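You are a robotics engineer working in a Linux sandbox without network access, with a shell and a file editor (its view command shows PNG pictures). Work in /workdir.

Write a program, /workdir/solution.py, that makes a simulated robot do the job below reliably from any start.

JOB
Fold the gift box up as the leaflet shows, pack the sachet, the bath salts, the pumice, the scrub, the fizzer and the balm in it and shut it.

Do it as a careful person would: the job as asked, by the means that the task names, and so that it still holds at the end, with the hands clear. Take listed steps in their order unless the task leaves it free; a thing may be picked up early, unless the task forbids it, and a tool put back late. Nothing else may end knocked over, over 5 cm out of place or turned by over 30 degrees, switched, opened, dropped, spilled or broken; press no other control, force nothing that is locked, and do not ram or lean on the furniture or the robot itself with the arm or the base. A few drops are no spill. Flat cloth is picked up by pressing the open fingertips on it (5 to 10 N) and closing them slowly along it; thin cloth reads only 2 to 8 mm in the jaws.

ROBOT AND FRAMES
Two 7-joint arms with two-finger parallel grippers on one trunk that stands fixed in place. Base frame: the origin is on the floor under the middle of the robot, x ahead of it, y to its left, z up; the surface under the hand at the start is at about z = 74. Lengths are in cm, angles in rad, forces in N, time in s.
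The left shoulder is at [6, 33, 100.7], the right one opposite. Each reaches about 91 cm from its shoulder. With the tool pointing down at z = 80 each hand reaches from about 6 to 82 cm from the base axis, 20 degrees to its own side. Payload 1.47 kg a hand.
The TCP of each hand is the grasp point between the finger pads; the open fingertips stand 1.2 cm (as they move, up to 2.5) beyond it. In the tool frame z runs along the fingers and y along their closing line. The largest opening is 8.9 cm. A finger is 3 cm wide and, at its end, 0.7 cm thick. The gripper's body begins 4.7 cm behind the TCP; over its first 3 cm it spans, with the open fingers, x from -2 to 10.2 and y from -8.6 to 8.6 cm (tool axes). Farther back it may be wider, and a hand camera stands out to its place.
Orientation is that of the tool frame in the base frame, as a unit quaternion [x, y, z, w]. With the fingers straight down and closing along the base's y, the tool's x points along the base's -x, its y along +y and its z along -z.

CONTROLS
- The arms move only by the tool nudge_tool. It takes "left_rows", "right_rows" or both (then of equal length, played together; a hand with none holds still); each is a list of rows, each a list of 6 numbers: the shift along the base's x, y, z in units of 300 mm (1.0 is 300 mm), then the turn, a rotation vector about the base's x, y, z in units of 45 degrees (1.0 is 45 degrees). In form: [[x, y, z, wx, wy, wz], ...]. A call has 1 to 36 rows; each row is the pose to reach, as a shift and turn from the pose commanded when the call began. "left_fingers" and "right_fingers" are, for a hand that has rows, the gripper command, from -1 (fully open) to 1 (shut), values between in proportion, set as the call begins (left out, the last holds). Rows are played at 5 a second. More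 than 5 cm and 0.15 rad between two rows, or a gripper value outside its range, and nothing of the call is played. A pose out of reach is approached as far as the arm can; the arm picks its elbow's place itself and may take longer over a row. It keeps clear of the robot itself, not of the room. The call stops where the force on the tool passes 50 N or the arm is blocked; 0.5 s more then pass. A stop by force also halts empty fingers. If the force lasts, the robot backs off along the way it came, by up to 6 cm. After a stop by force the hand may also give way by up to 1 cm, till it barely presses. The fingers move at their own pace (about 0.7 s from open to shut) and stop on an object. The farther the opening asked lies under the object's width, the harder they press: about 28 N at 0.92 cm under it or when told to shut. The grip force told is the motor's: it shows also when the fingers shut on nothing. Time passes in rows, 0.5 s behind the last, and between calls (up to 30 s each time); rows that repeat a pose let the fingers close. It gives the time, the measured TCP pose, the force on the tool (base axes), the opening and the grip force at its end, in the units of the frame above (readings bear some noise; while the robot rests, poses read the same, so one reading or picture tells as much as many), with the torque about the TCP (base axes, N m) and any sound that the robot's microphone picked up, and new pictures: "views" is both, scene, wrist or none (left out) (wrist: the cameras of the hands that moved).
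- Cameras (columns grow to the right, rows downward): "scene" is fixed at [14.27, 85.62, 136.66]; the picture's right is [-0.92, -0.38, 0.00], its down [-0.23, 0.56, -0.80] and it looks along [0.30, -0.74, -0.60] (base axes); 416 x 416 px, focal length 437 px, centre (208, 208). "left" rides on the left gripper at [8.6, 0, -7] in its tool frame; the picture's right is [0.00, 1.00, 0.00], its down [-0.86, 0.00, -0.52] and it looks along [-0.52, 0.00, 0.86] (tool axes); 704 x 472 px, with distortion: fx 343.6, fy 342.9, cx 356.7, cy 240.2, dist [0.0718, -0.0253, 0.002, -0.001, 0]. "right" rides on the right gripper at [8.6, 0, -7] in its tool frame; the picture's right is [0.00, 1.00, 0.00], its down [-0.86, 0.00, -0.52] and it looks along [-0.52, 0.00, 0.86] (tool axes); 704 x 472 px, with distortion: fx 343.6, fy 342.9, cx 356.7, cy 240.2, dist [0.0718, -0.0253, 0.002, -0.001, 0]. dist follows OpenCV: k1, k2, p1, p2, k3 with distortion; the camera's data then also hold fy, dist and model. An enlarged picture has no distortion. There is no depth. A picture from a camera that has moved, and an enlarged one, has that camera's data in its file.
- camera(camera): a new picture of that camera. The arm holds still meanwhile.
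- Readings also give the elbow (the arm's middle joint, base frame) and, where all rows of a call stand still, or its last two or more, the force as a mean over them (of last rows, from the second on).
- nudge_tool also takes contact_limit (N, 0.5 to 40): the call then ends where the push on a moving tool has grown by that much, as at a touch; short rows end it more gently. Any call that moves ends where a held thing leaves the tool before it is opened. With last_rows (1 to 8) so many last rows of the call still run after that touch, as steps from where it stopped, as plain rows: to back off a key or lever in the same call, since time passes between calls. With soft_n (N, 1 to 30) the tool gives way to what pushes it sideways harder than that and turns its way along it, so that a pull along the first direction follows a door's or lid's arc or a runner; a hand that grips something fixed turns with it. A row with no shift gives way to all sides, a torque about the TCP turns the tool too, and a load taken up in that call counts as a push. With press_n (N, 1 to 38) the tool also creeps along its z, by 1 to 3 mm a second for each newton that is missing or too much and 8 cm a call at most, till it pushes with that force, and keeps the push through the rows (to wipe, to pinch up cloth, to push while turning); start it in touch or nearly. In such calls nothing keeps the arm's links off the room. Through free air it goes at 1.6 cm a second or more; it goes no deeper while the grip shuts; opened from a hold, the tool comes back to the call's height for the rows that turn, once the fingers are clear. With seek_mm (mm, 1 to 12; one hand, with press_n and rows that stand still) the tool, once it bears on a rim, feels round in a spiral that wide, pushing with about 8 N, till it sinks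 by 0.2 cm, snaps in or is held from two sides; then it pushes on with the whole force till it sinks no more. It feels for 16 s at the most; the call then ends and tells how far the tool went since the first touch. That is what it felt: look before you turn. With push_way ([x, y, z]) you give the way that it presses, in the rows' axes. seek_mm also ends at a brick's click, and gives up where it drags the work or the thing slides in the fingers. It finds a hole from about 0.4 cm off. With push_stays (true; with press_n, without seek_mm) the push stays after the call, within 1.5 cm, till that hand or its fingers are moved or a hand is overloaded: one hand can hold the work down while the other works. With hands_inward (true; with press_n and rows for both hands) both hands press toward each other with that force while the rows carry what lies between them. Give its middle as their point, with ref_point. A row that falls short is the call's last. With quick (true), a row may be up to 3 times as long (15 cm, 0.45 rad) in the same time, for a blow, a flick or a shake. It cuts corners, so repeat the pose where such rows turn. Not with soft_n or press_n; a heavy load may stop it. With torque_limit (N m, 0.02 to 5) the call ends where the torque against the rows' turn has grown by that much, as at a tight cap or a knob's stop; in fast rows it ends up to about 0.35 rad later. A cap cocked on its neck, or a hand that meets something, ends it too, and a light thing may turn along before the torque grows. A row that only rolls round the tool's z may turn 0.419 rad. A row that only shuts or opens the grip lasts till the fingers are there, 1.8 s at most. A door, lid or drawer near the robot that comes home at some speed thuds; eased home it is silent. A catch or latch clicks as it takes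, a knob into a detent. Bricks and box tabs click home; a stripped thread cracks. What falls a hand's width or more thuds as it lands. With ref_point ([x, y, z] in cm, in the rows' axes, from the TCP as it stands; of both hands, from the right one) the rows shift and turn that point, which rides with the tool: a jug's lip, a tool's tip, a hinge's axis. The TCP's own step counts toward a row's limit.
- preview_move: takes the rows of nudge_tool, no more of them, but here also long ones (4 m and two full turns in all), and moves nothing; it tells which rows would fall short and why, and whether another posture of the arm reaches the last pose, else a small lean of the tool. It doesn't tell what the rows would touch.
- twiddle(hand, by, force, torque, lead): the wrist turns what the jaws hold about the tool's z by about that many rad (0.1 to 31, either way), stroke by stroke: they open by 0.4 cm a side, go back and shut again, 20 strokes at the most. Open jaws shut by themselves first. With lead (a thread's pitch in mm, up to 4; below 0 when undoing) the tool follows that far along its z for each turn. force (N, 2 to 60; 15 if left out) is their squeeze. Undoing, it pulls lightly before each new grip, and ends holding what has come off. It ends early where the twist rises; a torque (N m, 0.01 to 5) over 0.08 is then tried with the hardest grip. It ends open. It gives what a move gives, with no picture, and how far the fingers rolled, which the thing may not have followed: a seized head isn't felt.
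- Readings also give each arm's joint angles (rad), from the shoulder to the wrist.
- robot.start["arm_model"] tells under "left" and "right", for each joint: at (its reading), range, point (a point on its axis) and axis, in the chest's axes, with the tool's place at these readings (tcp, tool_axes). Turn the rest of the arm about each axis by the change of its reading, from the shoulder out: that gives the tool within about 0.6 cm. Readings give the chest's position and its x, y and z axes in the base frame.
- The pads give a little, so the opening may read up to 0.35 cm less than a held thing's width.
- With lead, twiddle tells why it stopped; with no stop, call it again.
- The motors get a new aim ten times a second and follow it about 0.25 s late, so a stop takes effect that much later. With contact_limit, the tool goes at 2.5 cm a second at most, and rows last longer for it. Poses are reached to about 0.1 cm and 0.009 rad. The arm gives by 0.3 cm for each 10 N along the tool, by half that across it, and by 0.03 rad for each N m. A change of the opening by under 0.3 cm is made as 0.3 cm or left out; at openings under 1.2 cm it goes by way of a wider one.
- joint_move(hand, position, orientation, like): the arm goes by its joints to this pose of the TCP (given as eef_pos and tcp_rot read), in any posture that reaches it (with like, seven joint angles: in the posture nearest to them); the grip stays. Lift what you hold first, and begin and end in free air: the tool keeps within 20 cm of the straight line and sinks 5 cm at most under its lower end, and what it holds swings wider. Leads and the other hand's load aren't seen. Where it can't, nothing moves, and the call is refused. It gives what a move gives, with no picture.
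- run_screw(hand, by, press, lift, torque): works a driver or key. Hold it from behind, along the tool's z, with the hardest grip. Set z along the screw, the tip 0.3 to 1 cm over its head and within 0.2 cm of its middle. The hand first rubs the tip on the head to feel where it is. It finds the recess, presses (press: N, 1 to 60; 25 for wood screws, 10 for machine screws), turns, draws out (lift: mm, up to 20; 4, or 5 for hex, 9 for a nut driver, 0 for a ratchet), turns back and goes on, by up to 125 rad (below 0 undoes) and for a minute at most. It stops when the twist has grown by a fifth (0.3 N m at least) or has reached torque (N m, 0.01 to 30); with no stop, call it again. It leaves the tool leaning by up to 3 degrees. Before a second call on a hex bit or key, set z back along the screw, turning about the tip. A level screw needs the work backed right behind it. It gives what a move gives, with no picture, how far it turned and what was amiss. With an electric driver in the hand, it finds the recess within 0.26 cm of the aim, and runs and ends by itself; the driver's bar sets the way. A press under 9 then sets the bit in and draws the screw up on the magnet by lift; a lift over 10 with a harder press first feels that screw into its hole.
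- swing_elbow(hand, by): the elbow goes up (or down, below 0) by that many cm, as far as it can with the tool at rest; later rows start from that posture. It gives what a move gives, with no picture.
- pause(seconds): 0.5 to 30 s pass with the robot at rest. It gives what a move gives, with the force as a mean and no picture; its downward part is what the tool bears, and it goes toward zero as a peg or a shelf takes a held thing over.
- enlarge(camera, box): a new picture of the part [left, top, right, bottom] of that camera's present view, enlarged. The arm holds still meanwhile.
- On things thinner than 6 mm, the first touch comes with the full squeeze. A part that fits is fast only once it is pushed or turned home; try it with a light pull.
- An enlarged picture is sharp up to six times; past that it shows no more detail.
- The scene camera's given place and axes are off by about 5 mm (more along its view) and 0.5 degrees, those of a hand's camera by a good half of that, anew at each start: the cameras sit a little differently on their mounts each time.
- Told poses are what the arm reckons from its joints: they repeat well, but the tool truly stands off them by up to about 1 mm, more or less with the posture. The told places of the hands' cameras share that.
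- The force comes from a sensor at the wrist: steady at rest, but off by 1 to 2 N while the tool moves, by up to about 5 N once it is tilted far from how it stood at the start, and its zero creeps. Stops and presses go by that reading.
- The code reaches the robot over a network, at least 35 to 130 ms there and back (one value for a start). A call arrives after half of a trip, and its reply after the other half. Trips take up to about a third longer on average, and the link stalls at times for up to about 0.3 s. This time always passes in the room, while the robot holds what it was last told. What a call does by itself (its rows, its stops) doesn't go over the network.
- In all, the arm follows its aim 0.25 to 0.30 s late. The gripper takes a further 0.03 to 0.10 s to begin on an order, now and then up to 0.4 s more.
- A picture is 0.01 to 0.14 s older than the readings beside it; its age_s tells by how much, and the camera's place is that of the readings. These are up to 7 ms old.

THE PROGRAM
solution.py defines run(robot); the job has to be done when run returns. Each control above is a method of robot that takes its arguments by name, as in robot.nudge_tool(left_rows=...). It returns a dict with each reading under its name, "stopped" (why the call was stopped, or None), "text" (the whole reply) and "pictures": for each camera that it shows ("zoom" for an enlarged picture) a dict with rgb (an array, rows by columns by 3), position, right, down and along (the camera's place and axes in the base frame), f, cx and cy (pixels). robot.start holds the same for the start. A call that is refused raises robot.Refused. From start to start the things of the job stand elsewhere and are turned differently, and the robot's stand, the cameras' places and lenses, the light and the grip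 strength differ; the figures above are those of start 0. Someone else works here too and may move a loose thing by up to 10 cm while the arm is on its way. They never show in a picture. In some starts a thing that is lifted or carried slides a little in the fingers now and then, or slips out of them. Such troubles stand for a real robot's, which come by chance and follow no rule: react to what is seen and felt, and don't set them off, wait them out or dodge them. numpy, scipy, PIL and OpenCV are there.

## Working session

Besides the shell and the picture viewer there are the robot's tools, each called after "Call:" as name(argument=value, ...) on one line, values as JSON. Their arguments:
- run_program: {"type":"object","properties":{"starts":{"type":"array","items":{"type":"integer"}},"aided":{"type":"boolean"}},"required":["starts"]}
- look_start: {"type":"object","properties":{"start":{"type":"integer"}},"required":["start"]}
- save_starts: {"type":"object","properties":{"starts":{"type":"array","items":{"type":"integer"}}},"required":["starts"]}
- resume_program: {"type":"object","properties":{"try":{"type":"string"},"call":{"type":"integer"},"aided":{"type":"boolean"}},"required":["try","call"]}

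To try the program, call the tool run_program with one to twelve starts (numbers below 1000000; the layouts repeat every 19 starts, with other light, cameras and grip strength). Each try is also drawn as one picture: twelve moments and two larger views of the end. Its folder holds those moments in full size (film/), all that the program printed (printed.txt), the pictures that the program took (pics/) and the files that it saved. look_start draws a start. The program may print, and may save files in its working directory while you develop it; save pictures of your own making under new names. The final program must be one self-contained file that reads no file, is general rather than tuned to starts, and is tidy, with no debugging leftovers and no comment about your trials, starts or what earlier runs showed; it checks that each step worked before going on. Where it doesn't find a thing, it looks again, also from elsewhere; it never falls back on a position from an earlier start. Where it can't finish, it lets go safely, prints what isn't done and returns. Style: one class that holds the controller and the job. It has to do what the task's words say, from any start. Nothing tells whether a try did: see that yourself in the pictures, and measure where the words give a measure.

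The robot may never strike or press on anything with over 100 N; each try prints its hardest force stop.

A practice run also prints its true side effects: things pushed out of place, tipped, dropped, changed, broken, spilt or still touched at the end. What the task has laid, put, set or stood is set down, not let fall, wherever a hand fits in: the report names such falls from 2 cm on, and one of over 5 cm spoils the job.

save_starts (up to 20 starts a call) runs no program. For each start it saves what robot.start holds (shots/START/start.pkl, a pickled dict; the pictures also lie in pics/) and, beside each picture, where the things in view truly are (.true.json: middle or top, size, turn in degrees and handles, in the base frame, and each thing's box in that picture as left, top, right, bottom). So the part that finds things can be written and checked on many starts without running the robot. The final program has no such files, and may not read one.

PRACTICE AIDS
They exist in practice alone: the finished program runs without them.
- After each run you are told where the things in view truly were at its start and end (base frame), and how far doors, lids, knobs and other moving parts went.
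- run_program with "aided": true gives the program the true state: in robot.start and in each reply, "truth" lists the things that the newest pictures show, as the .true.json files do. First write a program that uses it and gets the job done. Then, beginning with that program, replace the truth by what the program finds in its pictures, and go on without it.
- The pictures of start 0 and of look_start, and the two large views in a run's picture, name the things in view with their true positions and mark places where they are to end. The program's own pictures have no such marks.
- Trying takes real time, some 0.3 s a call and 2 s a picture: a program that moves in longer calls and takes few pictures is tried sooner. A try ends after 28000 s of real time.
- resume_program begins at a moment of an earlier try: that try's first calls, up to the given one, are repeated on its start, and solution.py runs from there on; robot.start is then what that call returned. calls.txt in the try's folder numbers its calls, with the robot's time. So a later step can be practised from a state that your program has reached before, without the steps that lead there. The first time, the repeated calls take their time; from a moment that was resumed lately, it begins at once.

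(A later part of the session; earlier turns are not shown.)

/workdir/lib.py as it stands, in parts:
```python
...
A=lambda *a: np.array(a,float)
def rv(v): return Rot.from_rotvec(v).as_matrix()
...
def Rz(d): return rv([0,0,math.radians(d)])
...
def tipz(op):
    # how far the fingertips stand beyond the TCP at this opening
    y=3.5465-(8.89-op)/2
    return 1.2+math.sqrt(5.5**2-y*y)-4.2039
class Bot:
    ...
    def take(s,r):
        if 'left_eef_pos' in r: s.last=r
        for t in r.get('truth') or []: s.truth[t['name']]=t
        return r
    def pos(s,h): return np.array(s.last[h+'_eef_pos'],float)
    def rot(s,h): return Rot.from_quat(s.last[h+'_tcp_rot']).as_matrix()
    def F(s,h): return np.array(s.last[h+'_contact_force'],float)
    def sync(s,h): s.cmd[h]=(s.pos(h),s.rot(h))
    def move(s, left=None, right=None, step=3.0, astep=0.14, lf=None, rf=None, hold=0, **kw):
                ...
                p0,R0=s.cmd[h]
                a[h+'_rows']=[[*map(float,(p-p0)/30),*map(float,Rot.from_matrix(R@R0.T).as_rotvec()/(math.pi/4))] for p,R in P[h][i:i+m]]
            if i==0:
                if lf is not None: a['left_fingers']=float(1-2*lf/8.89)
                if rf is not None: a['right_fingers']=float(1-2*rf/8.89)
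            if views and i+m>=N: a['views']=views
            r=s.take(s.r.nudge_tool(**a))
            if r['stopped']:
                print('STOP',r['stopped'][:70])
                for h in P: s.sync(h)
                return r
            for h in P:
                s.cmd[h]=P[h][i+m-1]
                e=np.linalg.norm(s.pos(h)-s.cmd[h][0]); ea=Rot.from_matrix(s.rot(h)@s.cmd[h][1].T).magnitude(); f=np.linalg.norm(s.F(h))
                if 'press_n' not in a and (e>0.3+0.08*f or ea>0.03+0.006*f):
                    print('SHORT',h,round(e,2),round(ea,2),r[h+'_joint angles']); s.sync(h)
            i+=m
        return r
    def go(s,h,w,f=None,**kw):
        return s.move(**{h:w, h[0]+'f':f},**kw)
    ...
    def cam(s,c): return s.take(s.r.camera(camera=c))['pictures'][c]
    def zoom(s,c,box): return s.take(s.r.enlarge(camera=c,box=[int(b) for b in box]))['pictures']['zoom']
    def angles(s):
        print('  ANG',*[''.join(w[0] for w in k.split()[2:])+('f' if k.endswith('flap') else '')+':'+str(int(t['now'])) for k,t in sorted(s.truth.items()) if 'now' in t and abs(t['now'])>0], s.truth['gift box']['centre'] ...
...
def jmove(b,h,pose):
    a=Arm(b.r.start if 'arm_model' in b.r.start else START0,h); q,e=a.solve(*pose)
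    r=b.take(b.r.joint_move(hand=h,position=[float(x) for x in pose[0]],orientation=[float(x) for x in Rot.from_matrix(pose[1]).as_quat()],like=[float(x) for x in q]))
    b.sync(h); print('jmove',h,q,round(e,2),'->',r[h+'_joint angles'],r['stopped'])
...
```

Call:
resume_program(try="016_start18", call=11, aided=true)

```text
start 18: the program ran to its end; ended at 366 s after 45 calls; force stops 0; side effects: gift box is still touched; picture: runs/020_start18/film.png
truly, at the start (base frame, cm): gift box middle [42.1, 22.1, 74.1], turned 5.0 degrees; sachet middle [61.7, -12.1, 75.6], turned -85.0 degrees; gift box inside top [42.1, 22.3, 74.3], turned 5.0 degrees; bath salts middle [44.2, -20.8, 75.7], turned -94.0 degrees; pumice middle [52.9, -12.0, 75.5], turned -89.0 degrees; scrub middle [44.1, -12.2, 75.6], turned -97.0 degrees; fizzer middle [61.8, -20.8, 75.6], turned -89.0 degrees; balm middle [53.0, -20.8, 75.4], turned -79.0 degrees; gift box front wall middle [43.1, 11.6, 74.1], turned to -0.0 degrees (shut 90.0, open 0.0); gift box wall top middle [43.3, 8.9, 74.1], turned to -0.0 degrees (shut 90.0, open 0.0); gift box left side middle [30.1, 21.0, 74.1], turned to 0.0 degrees (shut 90.0, open 0.0); gift box right side middle [54.1, 23.2, 74.1], turned to 0.0 degrees (shut 90.0, open 0.0); gift box inner wall middle [43.6, 6.2, 74.1], turned to 0.0 degrees (shut 90.0, open 0.0); gift box back wall middle [41.1, 32.7, 74.1], turned to -0.0 degrees (shut 90.0, open 0.0); gift box left front ear middle [31.1, 10.3, 74.1], turned to -0.0 degrees (shut 90.0, open 0.0); gift box right front ear middle [55.1, 12.5, 74.1], turned to -0.0 degrees (shut 90.0, open 0.0)
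truly, at the end (base frame, cm): gift box middle [43.3, 23.0, 74.1], turned 4.0 degrees; sachet middle [61.7, -12.1, 75.6], turned -85.0 degrees; gift box inside top [43.3, 23.2, 74.3], turned 4.0 degrees; bath salts middle [44.2, -20.8, 75.7], turned -94.0 degrees; pumice middle [52.9, -12.0, 75.5], turned -89.0 degrees; scrub middle [44.1, -12.2, 75.6], turned -97.0 degrees; gift box left side middle [33.2, 22.2, 76.5], turned to 79.6 degrees (shut 90.0, open 0.0); gift box right side middle [55.3, 23.9, 74.2], turned to 0.0 degrees (shut 90.0, open 0.0); gift box front wall middle [44.1, 12.5, 74.2], turned to 0.0 degrees (shut 90.0, open 0.0); gift box right front ear middle [56.1, 13.2, 74.2], turned to 0.0 degrees (shut 90.0, open 0.0); gift box wall top middle [44.3, 9.7, 74.2], turned to -0.0 degrees (shut 90.0, open 0.0); gift box left front ear middle [34.1, 11.5, 76.5], turned to -0.0 degrees (shut 90.0, open 0.0); gift box left back ear middle [32.4, 32.7, 76.5], turned to -0.0 degrees (shut 90.0, open 0.0); gift box inner wall middle [44.5, 7.1, 74.2], turned to -0.0 degrees (shut 90.0, open 0.0); gift box back wall middle [42.5, 33.6, 74.1], turned to 0.0 degrees (shut 90.0, open 0.0); gift box right back ear middle [54.5, 34.4, 74.2], turned to 0.0 degrees (shut 90.0, open 0.0)
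truly, parts that move: gift box front wall turns from 90 (shut) to 0 (open) degrees: -0 at the start, -0 to -0 on the way, 0 at the end; gift box wall top turns from 90 (shut) to 0 (open) degrees: -0 at the start, -0 to -0 on the way, -0 at the end; gift box left side turns from 90 (shut) to 0 (open) degrees: 0 at the start, 0 to 134 on the way, 79.6 at the end; gift box right side turns from 90 (shut) to 0 (open) degrees: 0 at the start, 0 to 0 on the way, 0 at the end; gift box inner wall turns from 90 (shut) to 0 (open) degrees: 0 at the start, 0 to 0 on the way, -0 at the end; gift box back wall turns from 90 (shut) to 0 (open) degrees: -0 at the start, -0 to -0 on the way, 0 at the end; gift box left front ear turns from 90 (shut) to 0 (open) degrees: -0 at the start, -0.1 to -0 on the way, -0 at the end; gift box right front ear turns from 90 (shut) to 0 (open) degrees: -0 at the start, -0 to -0 on the way, 0 at the end
SHORT left 0.67 0.03 [0.435, -0.527, 0.106, 3.065, 0.021, 0.532, 2.178]
  ANG ls:27 [42.9, 22.8, 74.1] 5.0 0
100 [-9.45  0.07  3.42] [-4.1 -0.3 -1.7] 30.6
140 [-6.99  0.06  2.68] [-2.6  1.5  1.8] 33.6
  ANG ls:69 [43.3, 22.9, 74.1] 4.0 0
140 [-6.87 -0.01  2.78] [-1.2 -0.3  2.7] 40.5
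  ANG ls:78 [43.3, 22.9, 74.1] 4.0 0
140 [-6.86  0.03  2.77] [-1.3 -0.5  1.9] 53.1
  ANG ls:79 [43.3, 22.9, 74.1] 4.0 0
140 [-6.85  0.01  2.78] [-0.8  0.1  2.4] 70.6
  ANG ls:79 [43.3, 22.9, 74.1] 4.0 0
140 [-6.87  0.03  2.75] [-1.2 -0.6  2.1] 108.2
  ANG ls:79 [43.3, 23.0, 74.1] 4.0 0
140 [-6.87 -0.01  2.72] [-0.7  0.5  2.1] 176.4
  ANG ls:79 [43.3, 23.0, 74.1] 4.0 0
  ANG ls:79 [43.3, 23.0, 74.1] 4.0 0
  ANG ls:79 [43.3, 23.0, 74.1] 4.0 0
  ANG ls:79 [43.3, 23.0, 74.1] 4.0 0
```

```bash
cd /workdir; cat > ops.py <<'EOF'
SH={'left':A(6,33),'right':A(6,-33)}
TIP=2.42
def sind(a): return math.sin(math.radians(a))
def cosd(a): return math.cos(math.radians(a))
class Job(Bot):
    def locate(s,cam='left',tag=''):
        s.cam(cam); T=s.truth
        g=T['gift box']; c=A(*g['centre']); c[2]=74; yaw=g['yaw']
        s.c=c; s.Rb=Rz(yaw); print(tag,round(s.last['time_s']),end=' '); s.angles()
    def B(s,*p): return s.c+s.Rb@A(*p)
    def local(s,p): return s.Rb.T@(p-s.c)
    def ori(s,cam,lean=0,az=0):
        "tool orientation in the box frame: top leaning by lean toward azimuth az, camera toward azimuth cam"
        return s.Rb@rv(math.radians(lean)*A(-sind(az),cosd(az),0))@Rz(cam)@np.diag([1.,-1,-1])
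    def at(s,p,R,off=(0,0,TIP)): return (s.B(*p)-R@A(*off),R)
    def pt(s,h,off=(0,0,TIP)): return s.local(s.pos(h)+s.rot(h)@A(*off))
    def Fb(s,h): return s.Rb.T@A(*s.last.get(h+'_mean force',s.F(h)))
    def say(s,h,tag,off=(0,0,TIP)): print('  ',tag,h[0],s.pt(h,off),s.Fb(h).round(1),s.last[h+'_opening'])
    def wait(s,t): s.take(s.r.pause(seconds=t))
    def up(s,h,z=14,f=None):
        s.sync(h); p,R=s.cmd[h]
        s.go(h,(A(p[0],p[1],max(p[2],74+z)),R),f=f,step=4)
    def travel(s,h,pose,z=14,f=None,hold=1):
        p,R=s.cmd[h]; z=max(74+z,pose[0][2]); W=[]
        if p[2]<z-0.5: W.append((A(p[0],p[1],z),R))
        q=A(*pose[0][:2],z)
        def j7(p,R):
            d=R@A(0,1,0); r=p[:2]-SH[h]
            return (math.degrees(math.atan2(d[1],d[0])-math.atan2(r[1],r[0]))+90+180)%360-180
        a0,a1=j7(p,R),j7(*pose)
        if abs(a1-a0)>120:
            m=(A(p[0],p[1],max(z,p[2]))+q)/2; r=m[:2]-SH[h]
            W.append((m,Rz(math.degrees(math.atan2(r[1],r[0]))+(a0+a1)/2)@np.diag([1.,-1,-1])))
        W+=[(q,pose[1]),pose]
        s.go(h,W,f=f,step=4,hold=hold)
    def hold(s,h,x,y,force=35,lean=40,az=-90):
        R=s.ori(az+180,lean,az)
        low=0.3+1.6*sind(lean)
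        s.travel(h,s.at((x,y,low+0.3),R),f=0)
        s.go(h,s.cmd[h],hold=8,press_n=force,push_way=[0,0,-1],push_stays=True); s.sync(h); s.say(h,'hold')
    def wall(s,k,y=-3):
        h='left'; az=90-90*k
        R=s.ori(90,3,az); P=(0,4.44*k,1.2)
        s.travel(h,s.at((15.2*k,y,5),R,P),f=8.89); s.locate(tag='before')
        R=s.ori(90,3,az)
        s.go(h,[s.at((15*k,y,0.8),R,P),s.at((15*k,y,0.1),R,P)],step=1.5,hold=1)
        dn=dict(press_n=6,push_way=[0,0,-1])
        s.go(h,s.cmd[h],hold=4,**dn)
        x=13.7
        for i in range(4):
            s.go(h,s.at((x*k,y,0.1),R,P),step=0.25,hold=2,**dn); s.say(h,'edge',P)
            if s.Fb(h)[0]*k>7: break
            x-=0.3
        z0=s.pt(h,P)[2]
        s.cmd[h]=s.at((x*k,y,z0-0.18),R,P)
        s.go(h,[s.at((k*(x-0.4-4.8*(1-cosd(a))),y,z0+4.8*sind(a)*(1-0.06*a/60)),R,P) for a in (4,8,12,16,20,25,30,35,40,45,50,55,60)],hold=10); s.say(h,'lift',P)
        s.go(h,[s.at((k*13.5,y,4.2),R,P),s.at((k*15.5,y,5),R,P),s.at((k*17,y,7),R,P)],hold=1); s.locate(tag='lifted')
        R=s.ori(90); P=(0,-0.6*k,TIP)
        s.go(h,s.at((k*15.3,y,6),R,P),f=0,hold=1)
        W=[s.at((k*15.3,y,0.6),R,P)]+[s.at((k*(9.65+4.82*cosd(a)+0.4),y,4.82*sind(a)-1.7),R,P) for a in (30,37,43,50,60,70,80,90)]
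        def arc(a,r=3.8): return s.at((k*(9.65+r*cosd(a)+0.15*sind(a)),y,0.15+r*sind(a)-0.15*cosd(a)),R,P)
        s.go(h,W+[arc(100,3.5)]+[arc(a) for a in range(110,131,5)],hold=1); s.say(h,'130',P)
        s.go(h,[arc(a) for a in range(134,151,4)],contact_limit=5); s.say(h,'top',P)
        s.wait(9); s.say(h,'top',P)
        s.go(h,[arc(a) for a in range(130,89,-10)]+[s.at((k*12,y,4),R,P),s.at((k*12,y,9),R,P)],hold=1); s.locate(tag='folded')
    def ear(s,k,e,h='left',top=160):
        "k: side, e: +1 back, -1 front"
        R=s.ori(90); hy=7.8*e; r=4.3
        def arc(a,gap=0):
            d=A(-k*sind(a),e*cosd(a),0); n=A(k*cosd(a),e*sind(a),0)
            ax=s.Rb.T@R
            t=max(1.6*abs(n@ax[:,0])+0.6*abs(n@ax[:,1]),0.85*abs(n@ax[:,0])+1.3*abs(n@ax[:,1]))
            p=A(9.65*k,hy,0)+d*r+n*(t+0.15+gap)
            return s.at((p[0]+k*0.6,p[1],2.6),R)
        s.travel(h,arc(0,1.2),z=10,f=0)
        s.go(h,[arc(a) for a in range(0,top+1,10)],hold=2); s.say(h,'ear')
        s.wait(8); s.locate(h,'held')
        s.go(h,[arc(a) for a in range(top-10,69,-20)]); s.up(h,10); s.locate(h,'ear')
EOF
cat > e8.py <<'EOF'
def run(robot):
    s=Job(robot); s.locate('scene')
    s.move(lf=8.89,rf=0)
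    jmove(s,'left',s.at((-10,0,16),s.ori(90)))
    jmove(s,'right',s.at((4,-6,14),s.ori(90,40,-90)))
    s.hold('right',5,-3)
    s.wall(-1)
    s.hold('right',-1,-3,force=10)
    p,R=s.cmd['right']
    s.go('right',(p+s.Rb@A(-4,0,0),R),step=0.5,hold=1,press_n=10,push_way=[0,0,-1]); s.sync('right'); s.say('right','drag'); s.locate(tag='drag')
    s.hold('right',-3,-3)
    s.wall(1)
    s.locate('scene')
EOF
cat lib.py ops.py e8.py > solution.py
```

```text
(no output)
```

Call:
run_program(starts=[18], aided=true)

```text
start 18: the program ran to its end; ended at 125 s after 46 calls; force stops 9, the hardest at 80 N; side effects: gift box is still touched; picture: runs/021_start18/film.png
truly, at the start (base frame, cm): gift box middle [42.1, 22.1, 74.1], turned 5.0 degrees; sachet middle [61.7, -12.1, 75.6], turned -85.0 degrees; gift box inside top [42.1, 22.3, 74.3], turned 5.0 degrees; bath salts middle [44.2, -20.8, 75.7], turned -94.0 degrees; pumice middle [52.9, -12.0, 75.5], turned -89.0 degrees; scrub middle [44.1, -12.2, 75.6], turned -97.0 degrees; fizzer middle [61.8, -20.8, 75.6], turned -89.0 degrees; balm middle [53.0, -20.8, 75.4], turned -79.0 degrees; gift box front wall middle [43.1, 11.6, 74.1], turned to -0.0 degrees (shut 90.0, open 0.0); gift box wall top middle [43.3, 8.9, 74.1], turned to -0.0 degrees (shut 90.0, open 0.0); gift box left side middle [30.1, 21.0, 74.1], turned to 0.0 degrees (shut 90.0, open 0.0); gift box right side middle [54.1, 23.2, 74.1], turned to 0.0 degrees (shut 90.0, open 0.0); gift box inner wall middle [43.6, 6.2, 74.1], turned to 0.0 degrees (shut 90.0, open 0.0); gift box back wall middle [41.1, 32.7, 74.1], turned to -0.0 degrees (shut 90.0, open 0.0); gift box left front ear middle [31.1, 10.3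, 74.1], turned to -0.0 degrees (shut 90.0, open 0.0); gift box right front ear middle [55.1, 12.5, 74.1], turned to -0.0 degrees (shut 90.0, open 0.0)
truly, at the end (base frame, cm): gift box middle [49.8, 15.5, 74.1], turned 6.0 degrees; sachet middle [61.7, -12.1, 75.6], turned -85.0 degrees; gift box inside top [49.8, 15.7, 74.3], turned 6.0 degrees; bath salts middle [44.2, -20.8, 75.7], turned -94.0 degrees; pumice middle [52.9, -12.0, 75.5], turned -89.0 degrees; scrub middle [44.1, -12.2, 75.6], turned -97.0 degrees; fizzer middle [61.8, -20.8, 75.6], turned -89.0 degrees; balm middle [53.0, -20.8, 75.4], turned -79.0 degrees; gift box front wall middle [50.9, 5.0, 74.2], turned to 0.4 degrees (shut 90.0, open 0.0); gift box wall top middle [51.2, 2.3, 74.2], turned to -0.0 degrees (shut 90.0, open 0.0); gift box inner wall middle [51.5, -0.4, 74.2], turned to -0.0 degrees (shut 90.0, open 0.0); gift box right side middle [61.8, 16.8, 74.2], turned to 0.4 degrees (shut 90.0, open 0.0); gift box right front ear middle [62.9, 6.1, 74.2], turned to 0.1 degrees (shut 90.0, open 0.0); gift box left front ear middle [40.8, 3.8, 76.5], turned to -1.0 degrees (shut 90.0, open 0.0); gift box left side middle [39.8, 14.5, 76.5], turned to 79.0 degrees (shut 90.0, open 0.0); gift box right back ear middle [60.7, 27.3, 74.2], turned to 0.1 degrees (shut 90.0, open 0.0)
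truly, parts that move: gift box front wall turns from 90 (shut) to 0 (open) degrees: -0 at the start, -0 to 0.5 on the way, 0.4 at the end; gift box wall top turns from 90 (shut) to 0 (open) degrees: -0 at the start, -0 to -0 on the way, -0 at the end; gift box left side turns from 90 (shut) to 0 (open) degrees: 0 at the start, 0 to 135.9 on the way, 79 at the end; gift box right side turns from 90 (shut) to 0 (open) degrees: 0 at the start, 0 to 0.4 on the way, 0.4 at the end; gift box inner wall turns from 90 (shut) to 0 (open) degrees: 0 at the start, 0 to 0 on the way, -0 at the end; gift box back wall turns from 90 (shut) to 0 (open) degrees: -0 at the start, -0 to -0 on the way, -0 at the end; gift box left front ear turns from 90 (shut) to 0 (open) degrees: -0 at the start, -3.5 to -0 on the way, -1 at the end; gift box right front ear turns from 90 (shut) to 0 (open) degrees: -0 at the start, -0 to 0.5 on the way, 0.1 at the end
.1, 22.1, 74.1] 5.0 0
jmove left [ 0.42 -0.61  0.    2.71 -0.    1.04  2.08] 0.0 -> [0.401, -0.609, 0.019, 2.71, 0.016, 1.038, 2.068] None
jmove right [ 0.75  0.39  0.    1.89  1.    0.65 -1.67] 0.0 -> [0.778, 0.396, -0.033, 1.885, 1.014, 0.653, -1.679] None
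   hold r [ 5.33 -2.83  1.25] [-5.3 -7.4 25.5] 0.0
before 16   ANG [42.4, 22.4, 74.1] 5.0 0
   edge l [-14.17  -2.95   0.03] [-10.1  -0.1   5.6] 8.93
   lift l [-11.3   -2.76   4.25] [-9.3  5.   8.2] 8.93
lifted 28   ANG ls:30 [42.9, 22.7, 74.1] 5.0 0
   130 l [-7.31 -3.    3.43] [-2.5 -1.1  2.8] 0.0
STOP stopped in row 5 (left hand): the force on the tool changed by as much
   top l [-6.7  -3.    2.98] [-3.2  0.9  3. ] 0.0
   top l [-6.72 -2.99  3.  ] [-2.2  0.7  2.7] 0.0
folded 47   ANG lbe:-1 lfe:-1 ls:79 [43.0, 22.7, 74.1] 5.0 0
STOP stopped in row 9 (right hand): the force on the tool passed its limit 
   hold r [-1.37 -3.13  1.24] [-0.5 -3.4  9.3] 0.0
   drag r [-4.92 -3.18  1.23] [ 5.8 -0.6  9.3] 0.0
drag 54   ANG fw:0 lbe:-1 lfe:-1 ls:79 rfe:0 [39.7, 22.2, 74.1] 3.0 0
   hold r [-3.2  -2.96  1.23] [-2.1 -9.5 30.3] 0.0
STOP stopped in row 4 (left hand): the force on the tool passed its limit a
before 60   ANG lbe:-1 lfe:-1 ls:79 rfe:0 rs:0 [41.1, 22.1, 74.1] 3.0 0
STOP stopped in row 4 (left hand): the force on the tool passed its limit a
STOP stopped in row 33 (left hand): the force on the tool passed its limit 
   edge l [ 3.44 -4.51 12.66] [-1.3 -0.7  0.7] 5.43
STOP stopped in row 36 (left hand): the force on the tool passed its limit 
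   edge l [ 7.13 -4.78 12.2 ] [0.3 0.4 0.2] 4.12
STOP stopped in row 16 (left hand): the force on the tool passed its limit 
   edge l [10.83 -5.09 11.65] [ 0.1 -0.1  0.2] 3.44
   edge l [12.02 -4.01 10.88] [-20.4 -13.    9.3] 2.91
   lift l [ 9.96 -2.9  14.69] [ 0.3  0.1 -0.4] 3.25
STOP stopped in row 5 (left hand): the force on the tool passed its limit a
lifted 108   ANG fw:0 lbe:-1 lfe:-1 ls:79 rfe:0 rs:0 [47.3, 18.8, 74.1] 5.0 0
STOP stopped in row 5 (left hand): the force on the tool passed its limit a
STOP stopped in row 4 (left hand): the force on the tool passed its limit a
   130 l [11.36 -3.66  4.72] [-0.2  0.6 -0.2] 0.0
STOP stopped in row 1 (left hand): the force on the tool changed by as much
   top l [11.08 -3.73  4.88] [-0.1  0.6  1.4] 0.0
   top l [11.11 -3.76  4.81] [0.1 0.3 2.6] 0.0
folded 124   ANG fw:0 lbe:-1 lfe:-1 ls:79 rbe:0 rfe:0 rs:0 [49.8, 15.5, 74.1] 6.0 0
 124   ANG fw:0 lbe:-1 lfe:-1 ls:79 rbe:0 rfe:0 rs:0 [49.8, 15.5, 74.1] 6.0 0
```

```bash
cd /workdir; python3 - <<'EOF'
s=open('lib.py').read()
s=s.replace("""                print('STOP',r['stopped'][:70])
""","""                if 'contact_limit' not in a or 'changed by' not in r['stopped']: raise RuntimeError(r['stopped'])
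""")
open('lib.py','w').write(s)
s=open('ops.py').read()
s=s.replace("""    def wall(s,k,y=-3):""","""    def unhold(s,h):
        s.sync(h); p,R=s.cmd[h]
        s.take(s.r.nudge_tool(**{h+'_rows':[[0,0,z/30,0,0,0] for z in (1,2.5,4,6,8,8)]})); s.sync(h)
    def wall(s,k,y=-3):""")
open('ops.py','w').write(s)
EOF
cat runs/021_start18/calls.txt | sed -n 14,24p
cat > e8.py <<'EOF'
def run(robot):
    s=Job(robot); s.locate('left')
    s.travel('left',s.at((-8,18,16),s.ori(90)))
    p,R=s.cmd['right']
    s.go('right',(p,R),hold=5,press_n=10,push_way=[0,0,-1]); s.sync('right'); p,R=s.cmd['right']
    s.go('right',(p+s.Rb@A(-4,0,0),R),step=0.5,hold=1,press_n=10,push_way=[0,0,-1]); s.say('right','drag'); s.unhold('right'); s.locate(tag='drag')
    s.travel('left',s.at((11,16,14),s.ori(90)))
    s.hold('right',-4,-3)
    s.wall(1)
    s.unhold('right')
    s.travel('left',s.at((11,16,14),s.ori(90)))
    s.hold('right',0,-6,force=15)
    s.ear(1,1); s.ear(-1,1)
    s.unhold('right')
    s.hold('right',5,-17,force=15,lean=50)
    s.ear(-1,-1)
    s.travel('left',s.at((-5,5,14),s.ori(90)))
    s.unhold('right')
    s.hold('right',-5,-17,force=15,lean=50)
    s.ear(1,-1)
    s.unhold('right')
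    s.locate('scene')
EOF
cat lib.py ops.py e8.py > solution.py
```

```text
14 28.6 s camera
15 29.6 s nudge_tool
16 33.6 s nudge_tool
17 35.2 s nudge_tool
18 44.8 s pause
19 47.2 s nudge_tool
20 47.3 s camera
21 49.6 s nudge_tool
22 52.0 s nudge_tool
23 54.5 s nudge_tool
24 54.5 s camera
```

Call:
resume_program(try="021_start18", call=19, aided=true)

```text
start 18: the program ran to its end; ended at 199 s after 64 calls; force stops 0; side effects: none; picture: runs/022_start18/film.png
truly, at the start (base frame, cm): gift box middle [42.1, 22.1, 74.1], turned 5.0 degrees; sachet middle [61.7, -12.1, 75.6], turned -85.0 degrees; gift box inside top [42.1, 22.3, 74.3], turned 5.0 degrees; bath salts middle [44.2, -20.8, 75.7], turned -94.0 degrees; pumice middle [52.9, -12.0, 75.5], turned -89.0 degrees; scrub middle [44.1, -12.2, 75.6], turned -97.0 degrees; fizzer middle [61.8, -20.8, 75.6], turned -89.0 degrees; balm middle [53.0, -20.8, 75.4], turned -79.0 degrees; gift box front wall middle [43.1, 11.6, 74.1], turned to -0.0 degrees (shut 90.0, open 0.0); gift box wall top middle [43.3, 8.9, 74.1], turned to -0.0 degrees (shut 90.0, open 0.0); gift box left side middle [30.1, 21.0, 74.1], turned to 0.0 degrees (shut 90.0, open 0.0); gift box right side middle [54.1, 23.2, 74.1], turned to 0.0 degrees (shut 90.0, open 0.0); gift box inner wall middle [43.6, 6.2, 74.1], turned to 0.0 degrees (shut 90.0, open 0.0); gift box back wall middle [41.1, 32.7, 74.1], turned to -0.0 degrees (shut 90.0, open 0.0); gift box left front ear middle [31.1, 10.3, 74.1], turned to -0.0 degrees (shut 90.0, open 0.0); gift box right front ear middle [55.1, 12.5, 74.1], turned to -0.0 degrees (shut 90.0, open 0.0)
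truly, at the end (base frame, cm): gift box middle [39.4, 22.6, 74.2], turned 2.0 degrees; sachet middle [61.7, -12.1, 75.6], turned -85.0 degrees; gift box inside top [39.4, 22.8, 74.3], turned 2.0 degrees; scrub middle [44.1, -12.2, 75.6], turned -97.0 degrees; balm middle [53.0, -20.8, 75.4], turned -79.0 degrees; gift box right front ear middle [47.3, 15.2, 77.3], turned to 91.7 degrees (shut 90.0, open 0.0); gift box inner wall middle [40.0, 6.6, 74.2], turned to 0.0 degrees (shut 90.0, open 0.0); gift box front wall middle [39.8, 12.1, 74.2], turned to 0.0 degrees (shut 90.0, open 0.0); gift box wall top middle [39.9, 9.3, 74.2], turned to -0.0 degrees (shut 90.0, open 0.0); gift box left front ear middle [32.1, 14.6, 77.3], turned to 91.7 degrees (shut 90.0, open 0.0); gift box right side middle [49.8, 23.0, 76.5], turned to 72.3 degrees (shut 90.0, open 0.0); gift box right back ear middle [46.9, 30.7, 77.3], turned to 91.6 degrees (shut 90.0, open 0.0); gift box left side middle [29.0, 22.2, 76.5], turned to 72.9 degrees (shut 90.0, open 0.0); gift box back wall middle [39.0, 33.2, 74.1], turned to -0.0 degrees (shut 90.0, open 0.0); gift box left back ear middle [31.3, 30.0, 77.2], turned to 92.1 degrees (shut 90.0, open 0.0); gift box leaflet middle [69.8, 26.0, 87.3], turned -90.0 degrees
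truly, parts that move: gift box front wall turns from 90 (shut) to 0 (open) degrees: -0 at the start, -0 to -0 on the way, 0 at the end; gift box wall top turns from 90 (shut) to 0 (open) degrees: -0 at the start, -0 to -0 on the way, -0 at the end; gift box left side turns from 90 (shut) to 0 (open) degrees: 0 at the start, 0 to 135.9 on the way, 72.9 at the end; gift box right side turns from 90 (shut) to 0 (open) degrees: 0 at the start, 0 to 134.1 on the way, 72.3 at the end; gift box inner wall turns from 90 (shut) to 0 (open) degrees: 0 at the start, 0 to 0 on the way, 0 at the end; gift box back wall turns from 90 (shut) to 0 (open) degrees: -0 at the start, -0 to -0 on the way, -0 at the end; gift box left front ear turns from 90 (shut) to 0 (open) degrees: -0 at the start, -3.5 to 154.6 on the way, 91.7 at the end; gift box right front ear turns from 90 (shut) to 0 (open) degrees: -0 at the start, -1.2 to 154.5 on the way, 91.7 at the end
 47   ANG lbe:-1 lfe:-1 ls:79 [43.0, 22.7, 74.1] 5.0 0
   drag r [ 0.79 -3.52  1.27] [ 6.6 -0.6 10.3] 0.0
drag 56   ANG lbe:-1 lfe:-1 ls:79 [39.2, 22.2, 74.2] 2.0 0
   hold r [-3.82 -2.84  1.23] [-3.2 -9.  27. ] 0.0
before 66   ANG lbe:-1 lfe:-1 ls:79 [39.3, 22.4, 74.1] 2.0 0
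   edge l [14.4  -3.12  0.02] [9.4 0.4 3.7] 8.93
   lift l [11.76 -3.03  4.26] [9.4 2.6 8.1] 8.93
SHORT left 0.52 0.01 [0.37, 0.281, -0.099, 2.136, 0.063, 0.782, 1.833]
lifted 78   ANG lbe:-1 lfe:-1 ls:79 rs:31 [39.2, 22.5, 74.1] 2.0 0
   130 l [ 7.42 -3.    3.32] [2.2 1.  2.8] 0.0
   top l [ 7.09 -3.03  2.97] [ 3.  -0.   1.9] 0.0
   top l [ 7.04 -3.01  2.95] [3.6 0.  1. ] 0.0
folded 98   ANG lbe:-1 lfe:-1 ls:79 rbe:-1 rfe:-1 rs:77 [39.3, 22.6, 74.1] 2.0 0
   hold r [ 0.11 -5.87  1.25] [-1.1 -3.6 12.6] 0.0
   ear l [7.08 4.28 2.46] [-0.1  0.3  0. ] 0.0
held 122   ANG lbe:-1 lfe:-1 ls:79 rbe:154 rfe:-1 rs:71 [39.3, 22.6, 74.1] 2.0 0
ear 125   ANG lbe:-1 lfe:-1 ls:79 rbe:91 rfe:-1 rs:71 [39.3, 22.6, 74.1] 2.0 0
   ear l [-7.22  4.29  2.59] [ 0.5  0.3 -0.1] 0.0
held 140   ANG lbe:155 lfe:-1 ls:72 rbe:91 rfe:-1 rs:71 [39.4, 22.6, 74.1] 2.0 0
ear 143   ANG lbe:92 lfe:-1 ls:72 rbe:91 rfe:-1 rs:71 [39.4, 22.6, 74.1] 2.0 0
   hold r [  5.1  -16.87   1.42] [-1.5 -2.6 13.2] 0.0
   ear l [-7.21 -4.34  2.56] [0.3 0.2 0. ] 0.0
held 165   ANG lbe:92 lfe:154 ls:72 rbe:91 rfe:-1 rs:71 [39.4, 22.6, 74.2] 2.0 0
ear 169   ANG lbe:92 lfe:91 ls:72 rbe:91 rfe:-1 rs:71 [39.4, 22.6, 74.2] 2.0 0
   hold r [ -4.99 -16.87   1.4 ] [-1.4 -3.8 13.6] 0.0
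   ear l [ 7.24 -4.27  2.65] [-0.3 -0.  -0.4] 0.0
held 194   ANG lbe:92 lfe:91 ls:72 rbe:91 rfe:154 rs:72 [39.4, 22.7, 74.2] 2.0 0
ear 197   ANG lbe:92 lfe:91 ls:72 rbe:91 rfe:91 rs:72 [39.4, 22.7, 74.2] 2.0 0
 198   ANG lbe:92 lfe:91 ls:72 rbe:91 rfe:91 rs:72 [39.4, 22.6, 74.2] 2.0 0
```

```bash
cd /workdir; cat >> ops.py <<'EOF'
    def hold2(s,h,x,y,R,force=30):
        M=s.Rb.T@R
        low=0.3+1.6*abs(M[2,0])+0.6*abs(M[2,1])
        s.travel(h,s.at((x,y,low+0.3),R),f=0)
        s.go(h,s.cmd[h],hold=8,press_n=force,push_way=[0,0,-1],push_stays=True); s.sync(h); s.say(h,'hold')
    def catch(s,h,az,c,L,t,cam,over,top):
        u=A(cosd(az),sind(az),0); v=A(-sind(az),cosd(az),0)
        def p(d,z): return u*d+v*t+A(0,0,z)
        R=s.ori(cam,3,az); P=(0,4.44*np.sign((s.Rb@u)@R[:,1]),1.2); e=c+L
        s.travel(h,s.at(p(e+0.7,5),R,P),f=8.89); s.locate(h,'before')
        R=s.ori(cam,3,az)
        s.go(h,[s.at(p(e+0.55,0.8),R,P),s.at(p(e+0.55,0.1),R,P)],step=1.5,hold=1)
        dn=dict(press_n=6,push_way=[0,0,-1])
        s.go(h,s.cmd[h],hold=4,**dn)
        x=e-0.6
        for i in range(4):
            s.go(h,s.at(p(x,0.1),R,P),step=0.25,hold=2,**dn); s.say(h,'edge',P)
            if s.Fb(h)@u>6.5: break
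            x-=0.3
        z0=s.pt(h,P)[2]; e=s.pt(h,P)@u
        s.cmd[h]=s.at(p(x,z0-0.18),R,P)
        n=int(L*math.radians(top)/0.45)
        s.go(h,[s.at(p(e-over-L*(1-cosd(a)),z0+L*sind(a)*(1-0.3/L*a/60)),R,P) for a in np.linspace(0,top,n+1)[1:]],hold=10); s.say(h,'lift',P)
        d=e-L*(1-cosd(top)); z=L*sind(top)
        s.go(h,[s.at(p(d+1.5,z+0.5),R,P),s.at(p(e+1,z+1),R,P),s.at(p(e+2,z+2),R,P)],hold=1); s.locate(h,'lifted')
    def front(s):
        h='right'; R=s.ori(0); op=4.2; tz=tipz(op)
        sg=np.sign((s.Rb@A(0,1,0))@R[:,1])
        P=(0,sg*(op/2+0.6),tz); Q=(0,sg*op/2,tz)
        a0=s.truth['gift box front wall']['now']
        def edge(a): return s.at((0,-8.15-10.2*cosd(a)-0.7,10.2*sind(a)-1.9),R,P)
        s.go(h,[s.at((0,-19,10),R,P)],f=op,hold=1)
        s.go(h,[s.at((0,-19,10.2*sind(a0)-2.2),R,P)]+[edge(a) for a in np.linspace(a0+3,85,12)],hold=1); s.say(h,'85',P); s.locate(h)
        def over(a,r=3.9): return s.at((0,-7.9+r*sind(a)-0.2*cosd(a),5.0+r*cosd(a)+0.3*sind(a)),R,P)
        for W in ([over(a,3.6) for a in (0,10,20,30)],[over(a) for a in (40,50,60)],[over(a) for a in (70,80,90)]):
            s.go(h,W,hold=2); s.say(h,'over',P); s.locate(h)
        for z in (4.3,3.3,2.3,1.3):
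            s.go(h,s.at((0,-4.45,z),R,Q),step=0.4,hold=2); s.say(h,'down',Q); s.locate(h)
        for op2 in (3.2,2.2,1.5,0):
            s.go(h,s.at((0,-8.4+max(op2,1.1)/2,1.3),R,(0,0,tipz(op2))),f=op2,hold=3); s.say(h,'pinch'); s.locate(h); print([l for l in s.last['text'].split('\n') if 'ound' in l or 'lick' in l])
EOF
python3 - <<'EOF'
s=open('/workdir/lib.py').read()
s=s.replace("""        for t in r.get('truth') or []""","""        for k in r:
            if 'sound' in k or 'heard' in k: print('SOUND',k,r[k])
        for t in r.get('truth') or []""")
open('/workdir/lib.py','w').write(s)
EOF
cat > e8.py <<'EOF'
def run(robot):
    s=Job(robot); s.locate('left')
    s.travel('right',s.at((0,-22,14),s.ori(0)))
    s.hold2('left',0,4,s.ori(0,15,90))
    s.catch('right',-90,8.15,10.2,0,0,0.5,60)
    s.front()
    s.locate('scene')
EOF
cat lib.py ops.py e8.py > solution.py; tail -3 runs/022_start18/calls.txt
```

```text
81 196.7 s camera
82 198.5 s nudge_tool
83 198.6 s camera
```

Call:
resume_program(try="022_start18", call=83, aided=true)

```text
start 18: the program crashed; ended at 209 s after 4 calls; force stops 1, the hardest at 55 N; side effects: none; picture: runs/023_start18/film.png
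truly, at the start (base frame, cm): gift box middle [42.1, 22.1, 74.1], turned 5.0 degrees; sachet middle [61.7, -12.1, 75.6], turned -85.0 degrees; gift box inside top [42.1, 22.3, 74.3], turned 5.0 degrees; bath salts middle [44.2, -20.8, 75.7], turned -94.0 degrees; pumice middle [52.9, -12.0, 75.5], turned -89.0 degrees; scrub middle [44.1, -12.2, 75.6], turned -97.0 degrees; fizzer middle [61.8, -20.8, 75.6], turned -89.0 degrees; balm middle [53.0, -20.8, 75.4], turned -79.0 degrees; gift box front wall middle [43.1, 11.6, 74.1], turned to -0.0 degrees (shut 90.0, open 0.0); gift box wall top middle [43.3, 8.9, 74.1], turned to -0.0 degrees (shut 90.0, open 0.0); gift box left side middle [30.1, 21.0, 74.1], turned to 0.0 degrees (shut 90.0, open 0.0); gift box right side middle [54.1, 23.2, 74.1], turned to 0.0 degrees (shut 90.0, open 0.0); gift box inner wall middle [43.6, 6.2, 74.1], turned to 0.0 degrees (shut 90.0, open 0.0); gift box back wall middle [41.1, 32.7, 74.1], turned to -0.0 degrees (shut 90.0, open 0.0); gift box left front ear middle [31.1, 10.3, 74.1], turned to -0.0 degrees (shut 90.0, open 0.0); gift box right front ear middle [55.1, 12.5, 74.1], turned to -0.0 degrees (shut 90.0, open 0.0)
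truly, at the end (base frame, cm): gift box middle [39.6, 22.7, 74.1], turned 2.0 degrees; sachet middle [61.7, -12.1, 75.6], turned -85.0 degrees; gift box inside top [39.6, 22.8, 74.3], turned 2.0 degrees; bath salts middle [44.2, -20.8, 75.7], turned -94.0 degrees; pumice middle [52.9, -12.0, 75.5], turned -89.0 degrees; scrub middle [44.1, -12.2, 75.6], turned -97.0 degrees; fizzer middle [61.8, -20.8, 75.6], turned -89.0 degrees; balm middle [53.0, -20.8, 75.4], turned -79.0 degrees; gift box back wall middle [39.2, 33.2, 74.2], turned to 0.0 degrees (shut 90.0, open 0.0); gift box right back ear middle [47.1, 30.7, 77.3], turned to 91.6 degrees (shut 90.0, open 0.0); gift box left back ear middle [31.5, 30.1, 77.2], turned to 92.1 degrees (shut 90.0, open 0.0); gift box right side middle [50.0, 23.1, 76.5], turned to 72.3 degrees (shut 90.0, open 0.0); gift box left side middle [29.3, 22.2, 76.5], turned to 72.9 degrees (shut 90.0, open 0.0); gift box right front ear middle [47.5, 15.2, 77.3], turned to 91.7 degrees (shut 90.0, open 0.0); gift box left front ear middle [32.4, 14.6, 77.3], turned to 91.6 degrees (shut 90.0, open 0.0); gift box front wall middle [40.0, 12.1, 74.2], turned to 0.0 degrees (shut 90.0, open 0.0)
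truly, parts that move: gift box front wall turns from 90 (shut) to 0 (open) degrees: -0 at the start, -0 to -0 on the way, 0 at the end; gift box wall top turns from 90 (shut) to 0 (open) degrees: -0 at the start, -0 to -0 on the way, -0 at the end; gift box left side turns from 90 (shut) to 0 (open) degrees: 0 at the start, 0 to 79.7 on the way, 72.9 at the end; gift box right side turns from 90 (shut) to 0 (open) degrees: 0 at the start, 0 to 134.1 on the way, 72.3 at the end; gift box inner wall turns from 90 (shut) to 0 (open) degrees: 0 at the start, 0 to 0 on the way, 0 at the end; gift box back wall turns from 90 (shut) to 0 (open) degrees: -0 at the start, -0 to -0 on the way, 0 at the end; gift box left front ear turns from 90 (shut) to 0 (open) degrees: -0 at the start, -1.1 to 154.6 on the way, 91.6 at the end; gift box right front ear turns from 90 (shut) to 0 (open) degrees: -0 at the start, -1.2 to 154.5 on the way, 91.7 at the end
 199   ANG lbe:92 lfe:91 ls:72 rbe:91 rfe:91 rs:72 [39.4, 22.6, 74.2] 2.0 0
Traceback (most recent call last):
  File "solution.py", line 259, in run
    s.hold2('left',0,4,s.ori(0,15,90))
    ~~~~~~~^^^^^^^^^^^^^^^^^^^^^^^^^^^
  File "solution.py", line 220, in hold2
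    s.go(h,s.cmd[h],hold=8,press_n=force,push_way=[0,0,-1],push_stays=True); s.sync(h); s.say(h,'hold')
    ~~~~^^^^^^^^^^^^^^^^^^^^^^^^^^^^^^^^^^^^^^^^^^^^^^^^^^^^^^^^^^^^^^^^^^^
  File "solution.py", line 71, in go
    return s.move(**{h:w, h[0]+'f':f},**kw)
           ~~~~~~^^^^^^^^^^^^^^^^^^^^^^^^^^
  File "solution.py", line 60, in move
    if 'contact_limit' not in a or 'changed by' not in r['stopped']: raise RuntimeError(r['stopped'])
                                                                     ^^^^^^^^^^^^^^^^^^^^^^^^^^^^^^^^
RuntimeError: stopped in row 4 (left hand): the force on the tool passed its limit at 55 N (the readings are from after the stop); the commanded pose is now the measured one
```

```bash
cd /workdir; python3 - <<'EOF'
s=open('ops.py').read()
s=s.replace("""        s.travel(h,s.at((x,y,low+0.3),R),f=0)
        s.go(h,s.cmd[h],hold=8,press_n=force,push_way=[0,0,-1],push_stays=True); s.sync(h); s.say(h,'hold')
    def catch""","""        s.travel(h,s.at((x,y,low+0.3),R),f=0)
        s.go(h,s.cmd[h],hold=4,press_n=9,push_way=[0,0,-1]); s.say(h,'hold')
        s.go(h,s.cmd[h],hold=6,press_n=force,push_way=[0,0,-1],push_stays=True); s.sync(h); s.say(h,'hold')
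    def catch""").replace("def hold2(s,h,x,y,R,force=30)","def hold2(s,h,x,y,R,force=25)")
open('ops.py','w').write(s)
EOF
cat lib.py ops.py e8.py > solution.py
```

```text
(no output)
```

Call:
resume_program(try="022_start18", call=83, aided=true)

```text
start 18: the program ran to its end; ended at 251 s after 39 calls; force stops 0; side effects: gift box is still touched; picture: runs/024_start18/film.png
truly, at the start (base frame, cm): gift box middle [42.1, 22.1, 74.1], turned 5.0 degrees; sachet middle [61.7, -12.1, 75.6], turned -85.0 degrees; gift box inside top [42.1, 22.3, 74.3], turned 5.0 degrees; bath salts middle [44.2, -20.8, 75.7], turned -94.0 degrees; pumice middle [52.9, -12.0, 75.5], turned -89.0 degrees; scrub middle [44.1, -12.2, 75.6], turned -97.0 degrees; fizzer middle [61.8, -20.8, 75.6], turned -89.0 degrees; balm middle [53.0, -20.8, 75.4], turned -79.0 degrees; gift box front wall middle [43.1, 11.6, 74.1], turned to -0.0 degrees (shut 90.0, open 0.0); gift box wall top middle [43.3, 8.9, 74.1], turned to -0.0 degrees (shut 90.0, open 0.0); gift box left side middle [30.1, 21.0, 74.1], turned to 0.0 degrees (shut 90.0, open 0.0); gift box right side middle [54.1, 23.2, 74.1], turned to 0.0 degrees (shut 90.0, open 0.0); gift box inner wall middle [43.6, 6.2, 74.1], turned to 0.0 degrees (shut 90.0, open 0.0); gift box back wall middle [41.1, 32.7, 74.1], turned to -0.0 degrees (shut 90.0, open 0.0); gift box left front ear middle [31.1, 10.3, 74.1], turned to -0.0 degrees (shut 90.0, open 0.0); gift box right front ear middle [55.1, 12.5, 74.1], turned to -0.0 degrees (shut 90.0, open 0.0)
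truly, at the end (base frame, cm): gift box middle [39.8, 22.6, 74.1], turned 2.0 degrees; sachet middle [61.7, -12.1, 75.6], turned -85.0 degrees; gift box inside top [39.7, 22.8, 74.3], turned 2.0 degrees; fizzer middle [61.8, -20.8, 75.6], turned -89.0 degrees; gift box front wall middle [40.1, 12.1, 74.2], turned to 0.5 degrees (shut 90.0, open 0.0); gift box wall top middle [40.2, 9.3, 74.2], turned to 0.1 degrees (shut 90.0, open 0.0); gift box back wall middle [39.4, 33.2, 74.2], turned to 0.0 degrees (shut 90.0, open 0.0); gift box left front ear middle [32.5, 14.6, 77.3], turned to 91.6 degrees (shut 90.0, open 0.0); gift box right front ear middle [47.6, 15.2, 77.3], turned to 91.7 degrees (shut 90.0, open 0.0); gift box right back ear middle [47.3, 30.6, 77.3], turned to 91.5 degrees (shut 90.0, open 0.0); gift box left back ear middle [31.7, 30.1, 77.2], turned to 92.1 degrees (shut 90.0, open 0.0); gift box inner wall middle [40.3, 6.6, 74.2], turned to 0.3 degrees (shut 90.0, open 0.0); gift box right side middle [50.1, 23.0, 76.5], turned to 72.3 degrees (shut 90.0, open 0.0); gift box left side middle [29.4, 22.3, 76.5], turned to 72.9 degrees (shut 90.0, open 0.0); gift box lid middle [39.1, 43.2, 74.2], turned to -0.0 degrees (shut 90.0, open 0.0); gift box right lid wing middle [50.1, 43.9, 74.2], turned to 0.0 degrees (shut 90.0, open 0.0)
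truly, parts that move: gift box front wall turns from 90 (shut) to 0 (open) degrees: -0 at the start, -0 to 0.5 on the way, 0.5 at the end; gift box wall top turns from 90 (shut) to 0 (open) degrees: -0 at the start, -0 to 0.1 on the way, 0.1 at the end; gift box left side turns from 90 (shut) to 0 (open) degrees: 0 at the start, 0 to 72.9 on the way, 72.9 at the end; gift box right side turns from 90 (shut) to 0 (open) degrees: 0 at the start, 0 to 72.3 on the way, 72.3 at the end; gift box inner wall turns from 90 (shut) to 0 (open) degrees: 0 at the start, 0 to 0.3 on the way, 0.3 at the end; gift box back wall turns from 90 (shut) to 0 (open) degrees: -0 at the start, -0 to -0 on the way, 0 at the end; gift box left front ear turns from 90 (shut) to 0 (open) degrees: -0 at the start, -0 to 91.7 on the way, 91.6 at the end; gift box right front ear turns from 90 (shut) to 0 (open) degrees: -0 at the start, -0 to 91.7 on the way, 91.7 at the end
 199   ANG lbe:92 lfe:91 ls:72 rbe:91 rfe:91 rs:72 [39.4, 22.6, 74.2] 2.0 0
   hold l [0.1  3.98 0.37] [-1.5  0.1  6.8] 0.0
   hold l [0.19 3.98 0.28] [-8.8  1.2 25.4] 0.0
before 213   ANG lbe:92 lfe:91 ls:72 rbe:91 rfe:91 rs:72 [39.5, 22.6, 74.1] 2.0 0
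   edge r [  0.1  -18.15   0.04] [-1.3 -7.3  6.9] 8.93
   lift r [ -0.04 -12.51   8.57] [ 0.   0.3 -0. ] 8.88
lifted 227   ANG fw:0 iw:0 lbe:92 lfe:91 ls:72 rbe:91 rfe:91 rs:72 wt:0 [39.7, 22.6, 74.1] 2.0 0
   85 r [-0.02 -9.67  8.16] [-0.1  0.1  0.1] 4.17
 232   ANG fw:0 iw:0 lbe:92 lfe:91 ls:72 rbe:91 rfe:91 rs:72 wt:0 [39.7, 22.6, 74.1] 2.0 0
   over r [-0.03 -6.29  8.21] [-0.   0.4  0.2] 4.17
 234   ANG fw:0 iw:0 lbe:92 lfe:91 ls:72 rbe:91 rfe:91 rs:72 wt:0 [39.7, 22.6, 74.1] 2.0 0
   over r [-0.07 -4.55  7.14] [ 0.3 -0.  -0.1] 4.17
 236   ANG fw:0 iw:0 lbe:92 lfe:91 ls:72 rbe:91 rfe:91 rs:72 wt:0 [39.7, 22.6, 74.1] 2.0 0
   over r [ 0.   -4.    5.21] [ 0.2 -0.1 -0.1] 4.17
 238   ANG fw:0 iw:0 lbe:92 lfe:91 ls:72 rbe:91 rfe:91 rs:72 wt:0 [39.7, 22.6, 74.1] 2.0 0
   down r [-0.02 -4.41  4.24] [0.1 0.2 0.2] 4.17
 240   ANG fw:0 iw:0 lbe:92 lfe:91 ls:72 rbe:91 rfe:91 rs:72 wt:0 [39.7, 22.6, 74.1] 2.0 0
   down r [-0.02 -4.41  3.25] [-0.2 -0.2  0.1] 4.17
 241   ANG fw:0 iw:0 lbe:92 lfe:91 ls:72 rbe:91 rfe:91 rs:72 wt:0 [39.7, 22.6, 74.1] 2.0 0
   down r [-0.   -4.43  2.24] [0.1 0.  0.1] 4.17
 243   ANG fw:0 iw:0 lbe:92 lfe:91 ls:72 rbe:91 rfe:91 rs:72 wt:0 [39.7, 22.6, 74.1] 2.0 0
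   down r [-0.04 -4.41  1.26] [ 0.2  0.2 -0. ] 4.17
 245   ANG fw:0 iw:0 lbe:92 lfe:91 ls:72 rbe:91 rfe:91 rs:72 wt:0 [39.7, 22.6, 74.1] 2.0 0
   pinch r [-0.04 -6.77  1.22] [-0.1  0.1 -0. ] 3.16
 246   ANG fw:0 iw:0 lbe:92 lfe:91 ls:72 rbe:91 rfe:91 rs:72 wt:0 [39.7, 22.6, 74.1] 2.0 0
[]
   pinch r [ 0.02 -7.25  1.33] [0.  0.2 0.3] 2.16
 248   ANG fw:0 iw:0 lbe:92 lfe:91 ls:72 rbe:91 rfe:91 rs:72 wt:0 [39.7, 22.6, 74.1] 2.0 0
[]
   pinch r [-0.04 -7.62  1.29] [ 0.1 -0.1  0. ] 1.48
 249   ANG fw:0 iw:0 lbe:92 lfe:91 ls:72 rbe:91 rfe:91 rs:72 wt:0 [39.7, 22.6, 74.1] 2.0 0
[]
   pinch r [-0.04 -7.83  1.27] [-0.1  0.1  0.1] 0.0
 251   ANG fw:0 iw:0 lbe:92 lfe:91 ls:72 rbe:91 rfe:91 rs:72 wt:0 [39.8, 22.6, 74.1] 2.0 0
[]
 251   ANG fw:0 iw:0 lbe:92 lfe:91 ls:72 rbe:91 rfe:91 rs:72 wt:0 [39.8, 22.6, 74.1] 2.0 0
```

```bash
cd /workdir; sed -n 84,96p runs/024_start18/calls.txt; cat > e9.py <<'EOF'
def run(robot):
    s=Job(robot); s.locate('right'); h='right'
    az,c,L,t,cam=-90,8.15,10.2,0,0
    u=A(cosd(az),sind(az),0); v=A(-sind(az),cosd(az),0)
    for t in (0,5.3):
        def p(d,z): return u*d+v*t+A(0,0,z)
        R=s.ori(cam,3,az); P=(0,4.44*np.sign((s.Rb@u)@R[:,1]),1.2); e=c+L+(0.3 if t else 0)
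        s.go(h,[s.at(p(e+0.55,0.8),R,P),s.at(p(e+0.55,0.1),R,P)],step=1.5,hold=1)
        dn=dict(press_n=5,push_way=[0,0,-1])
        s.go(h,s.cmd[h],hold=4,**dn); s.say(h,'low',P)
        for x in (e+0.1,e-0.2,e-0.5,e-0.8):
            s.go(h,s.at(p(x,0.1),R,P),step=0.25,hold=2,**dn); s.say(h,'edge%.2f'%x,P)
        s.zoom('right',(0,200,352,472))
        z0=s.pt(h,P)[2]
        s.cmd[h]=s.at(p(x,z0-0.15),R,P)
        for a in (0,1,2,4,8,12):
            s.go(h,s.at(p(x-L*(1-cosd(a)),z0+L*sind(a)),R,P),hold=2); s.say(h,a,P)
        s.locate(h)
        s.go(h,s.at(p(e+1,3),R,P),hold=1); s.sync(h)
EOF
cat lib.py ops.py e9.py > solution.py
```

```text
84 198.8 s camera
85 202.9 s nudge_tool
86 207.2 s nudge_tool
87 208.8 s nudge_tool
88 210.8 s nudge_tool
89 212.6 s nudge_tool
90 212.7 s camera
91 214.3 s nudge_tool
92 215.9 s nudge_tool
93 217.9 s nudge_tool
94 225.1 s nudge_tool
95 226.9 s nudge_tool
96 227.1 s camera
```

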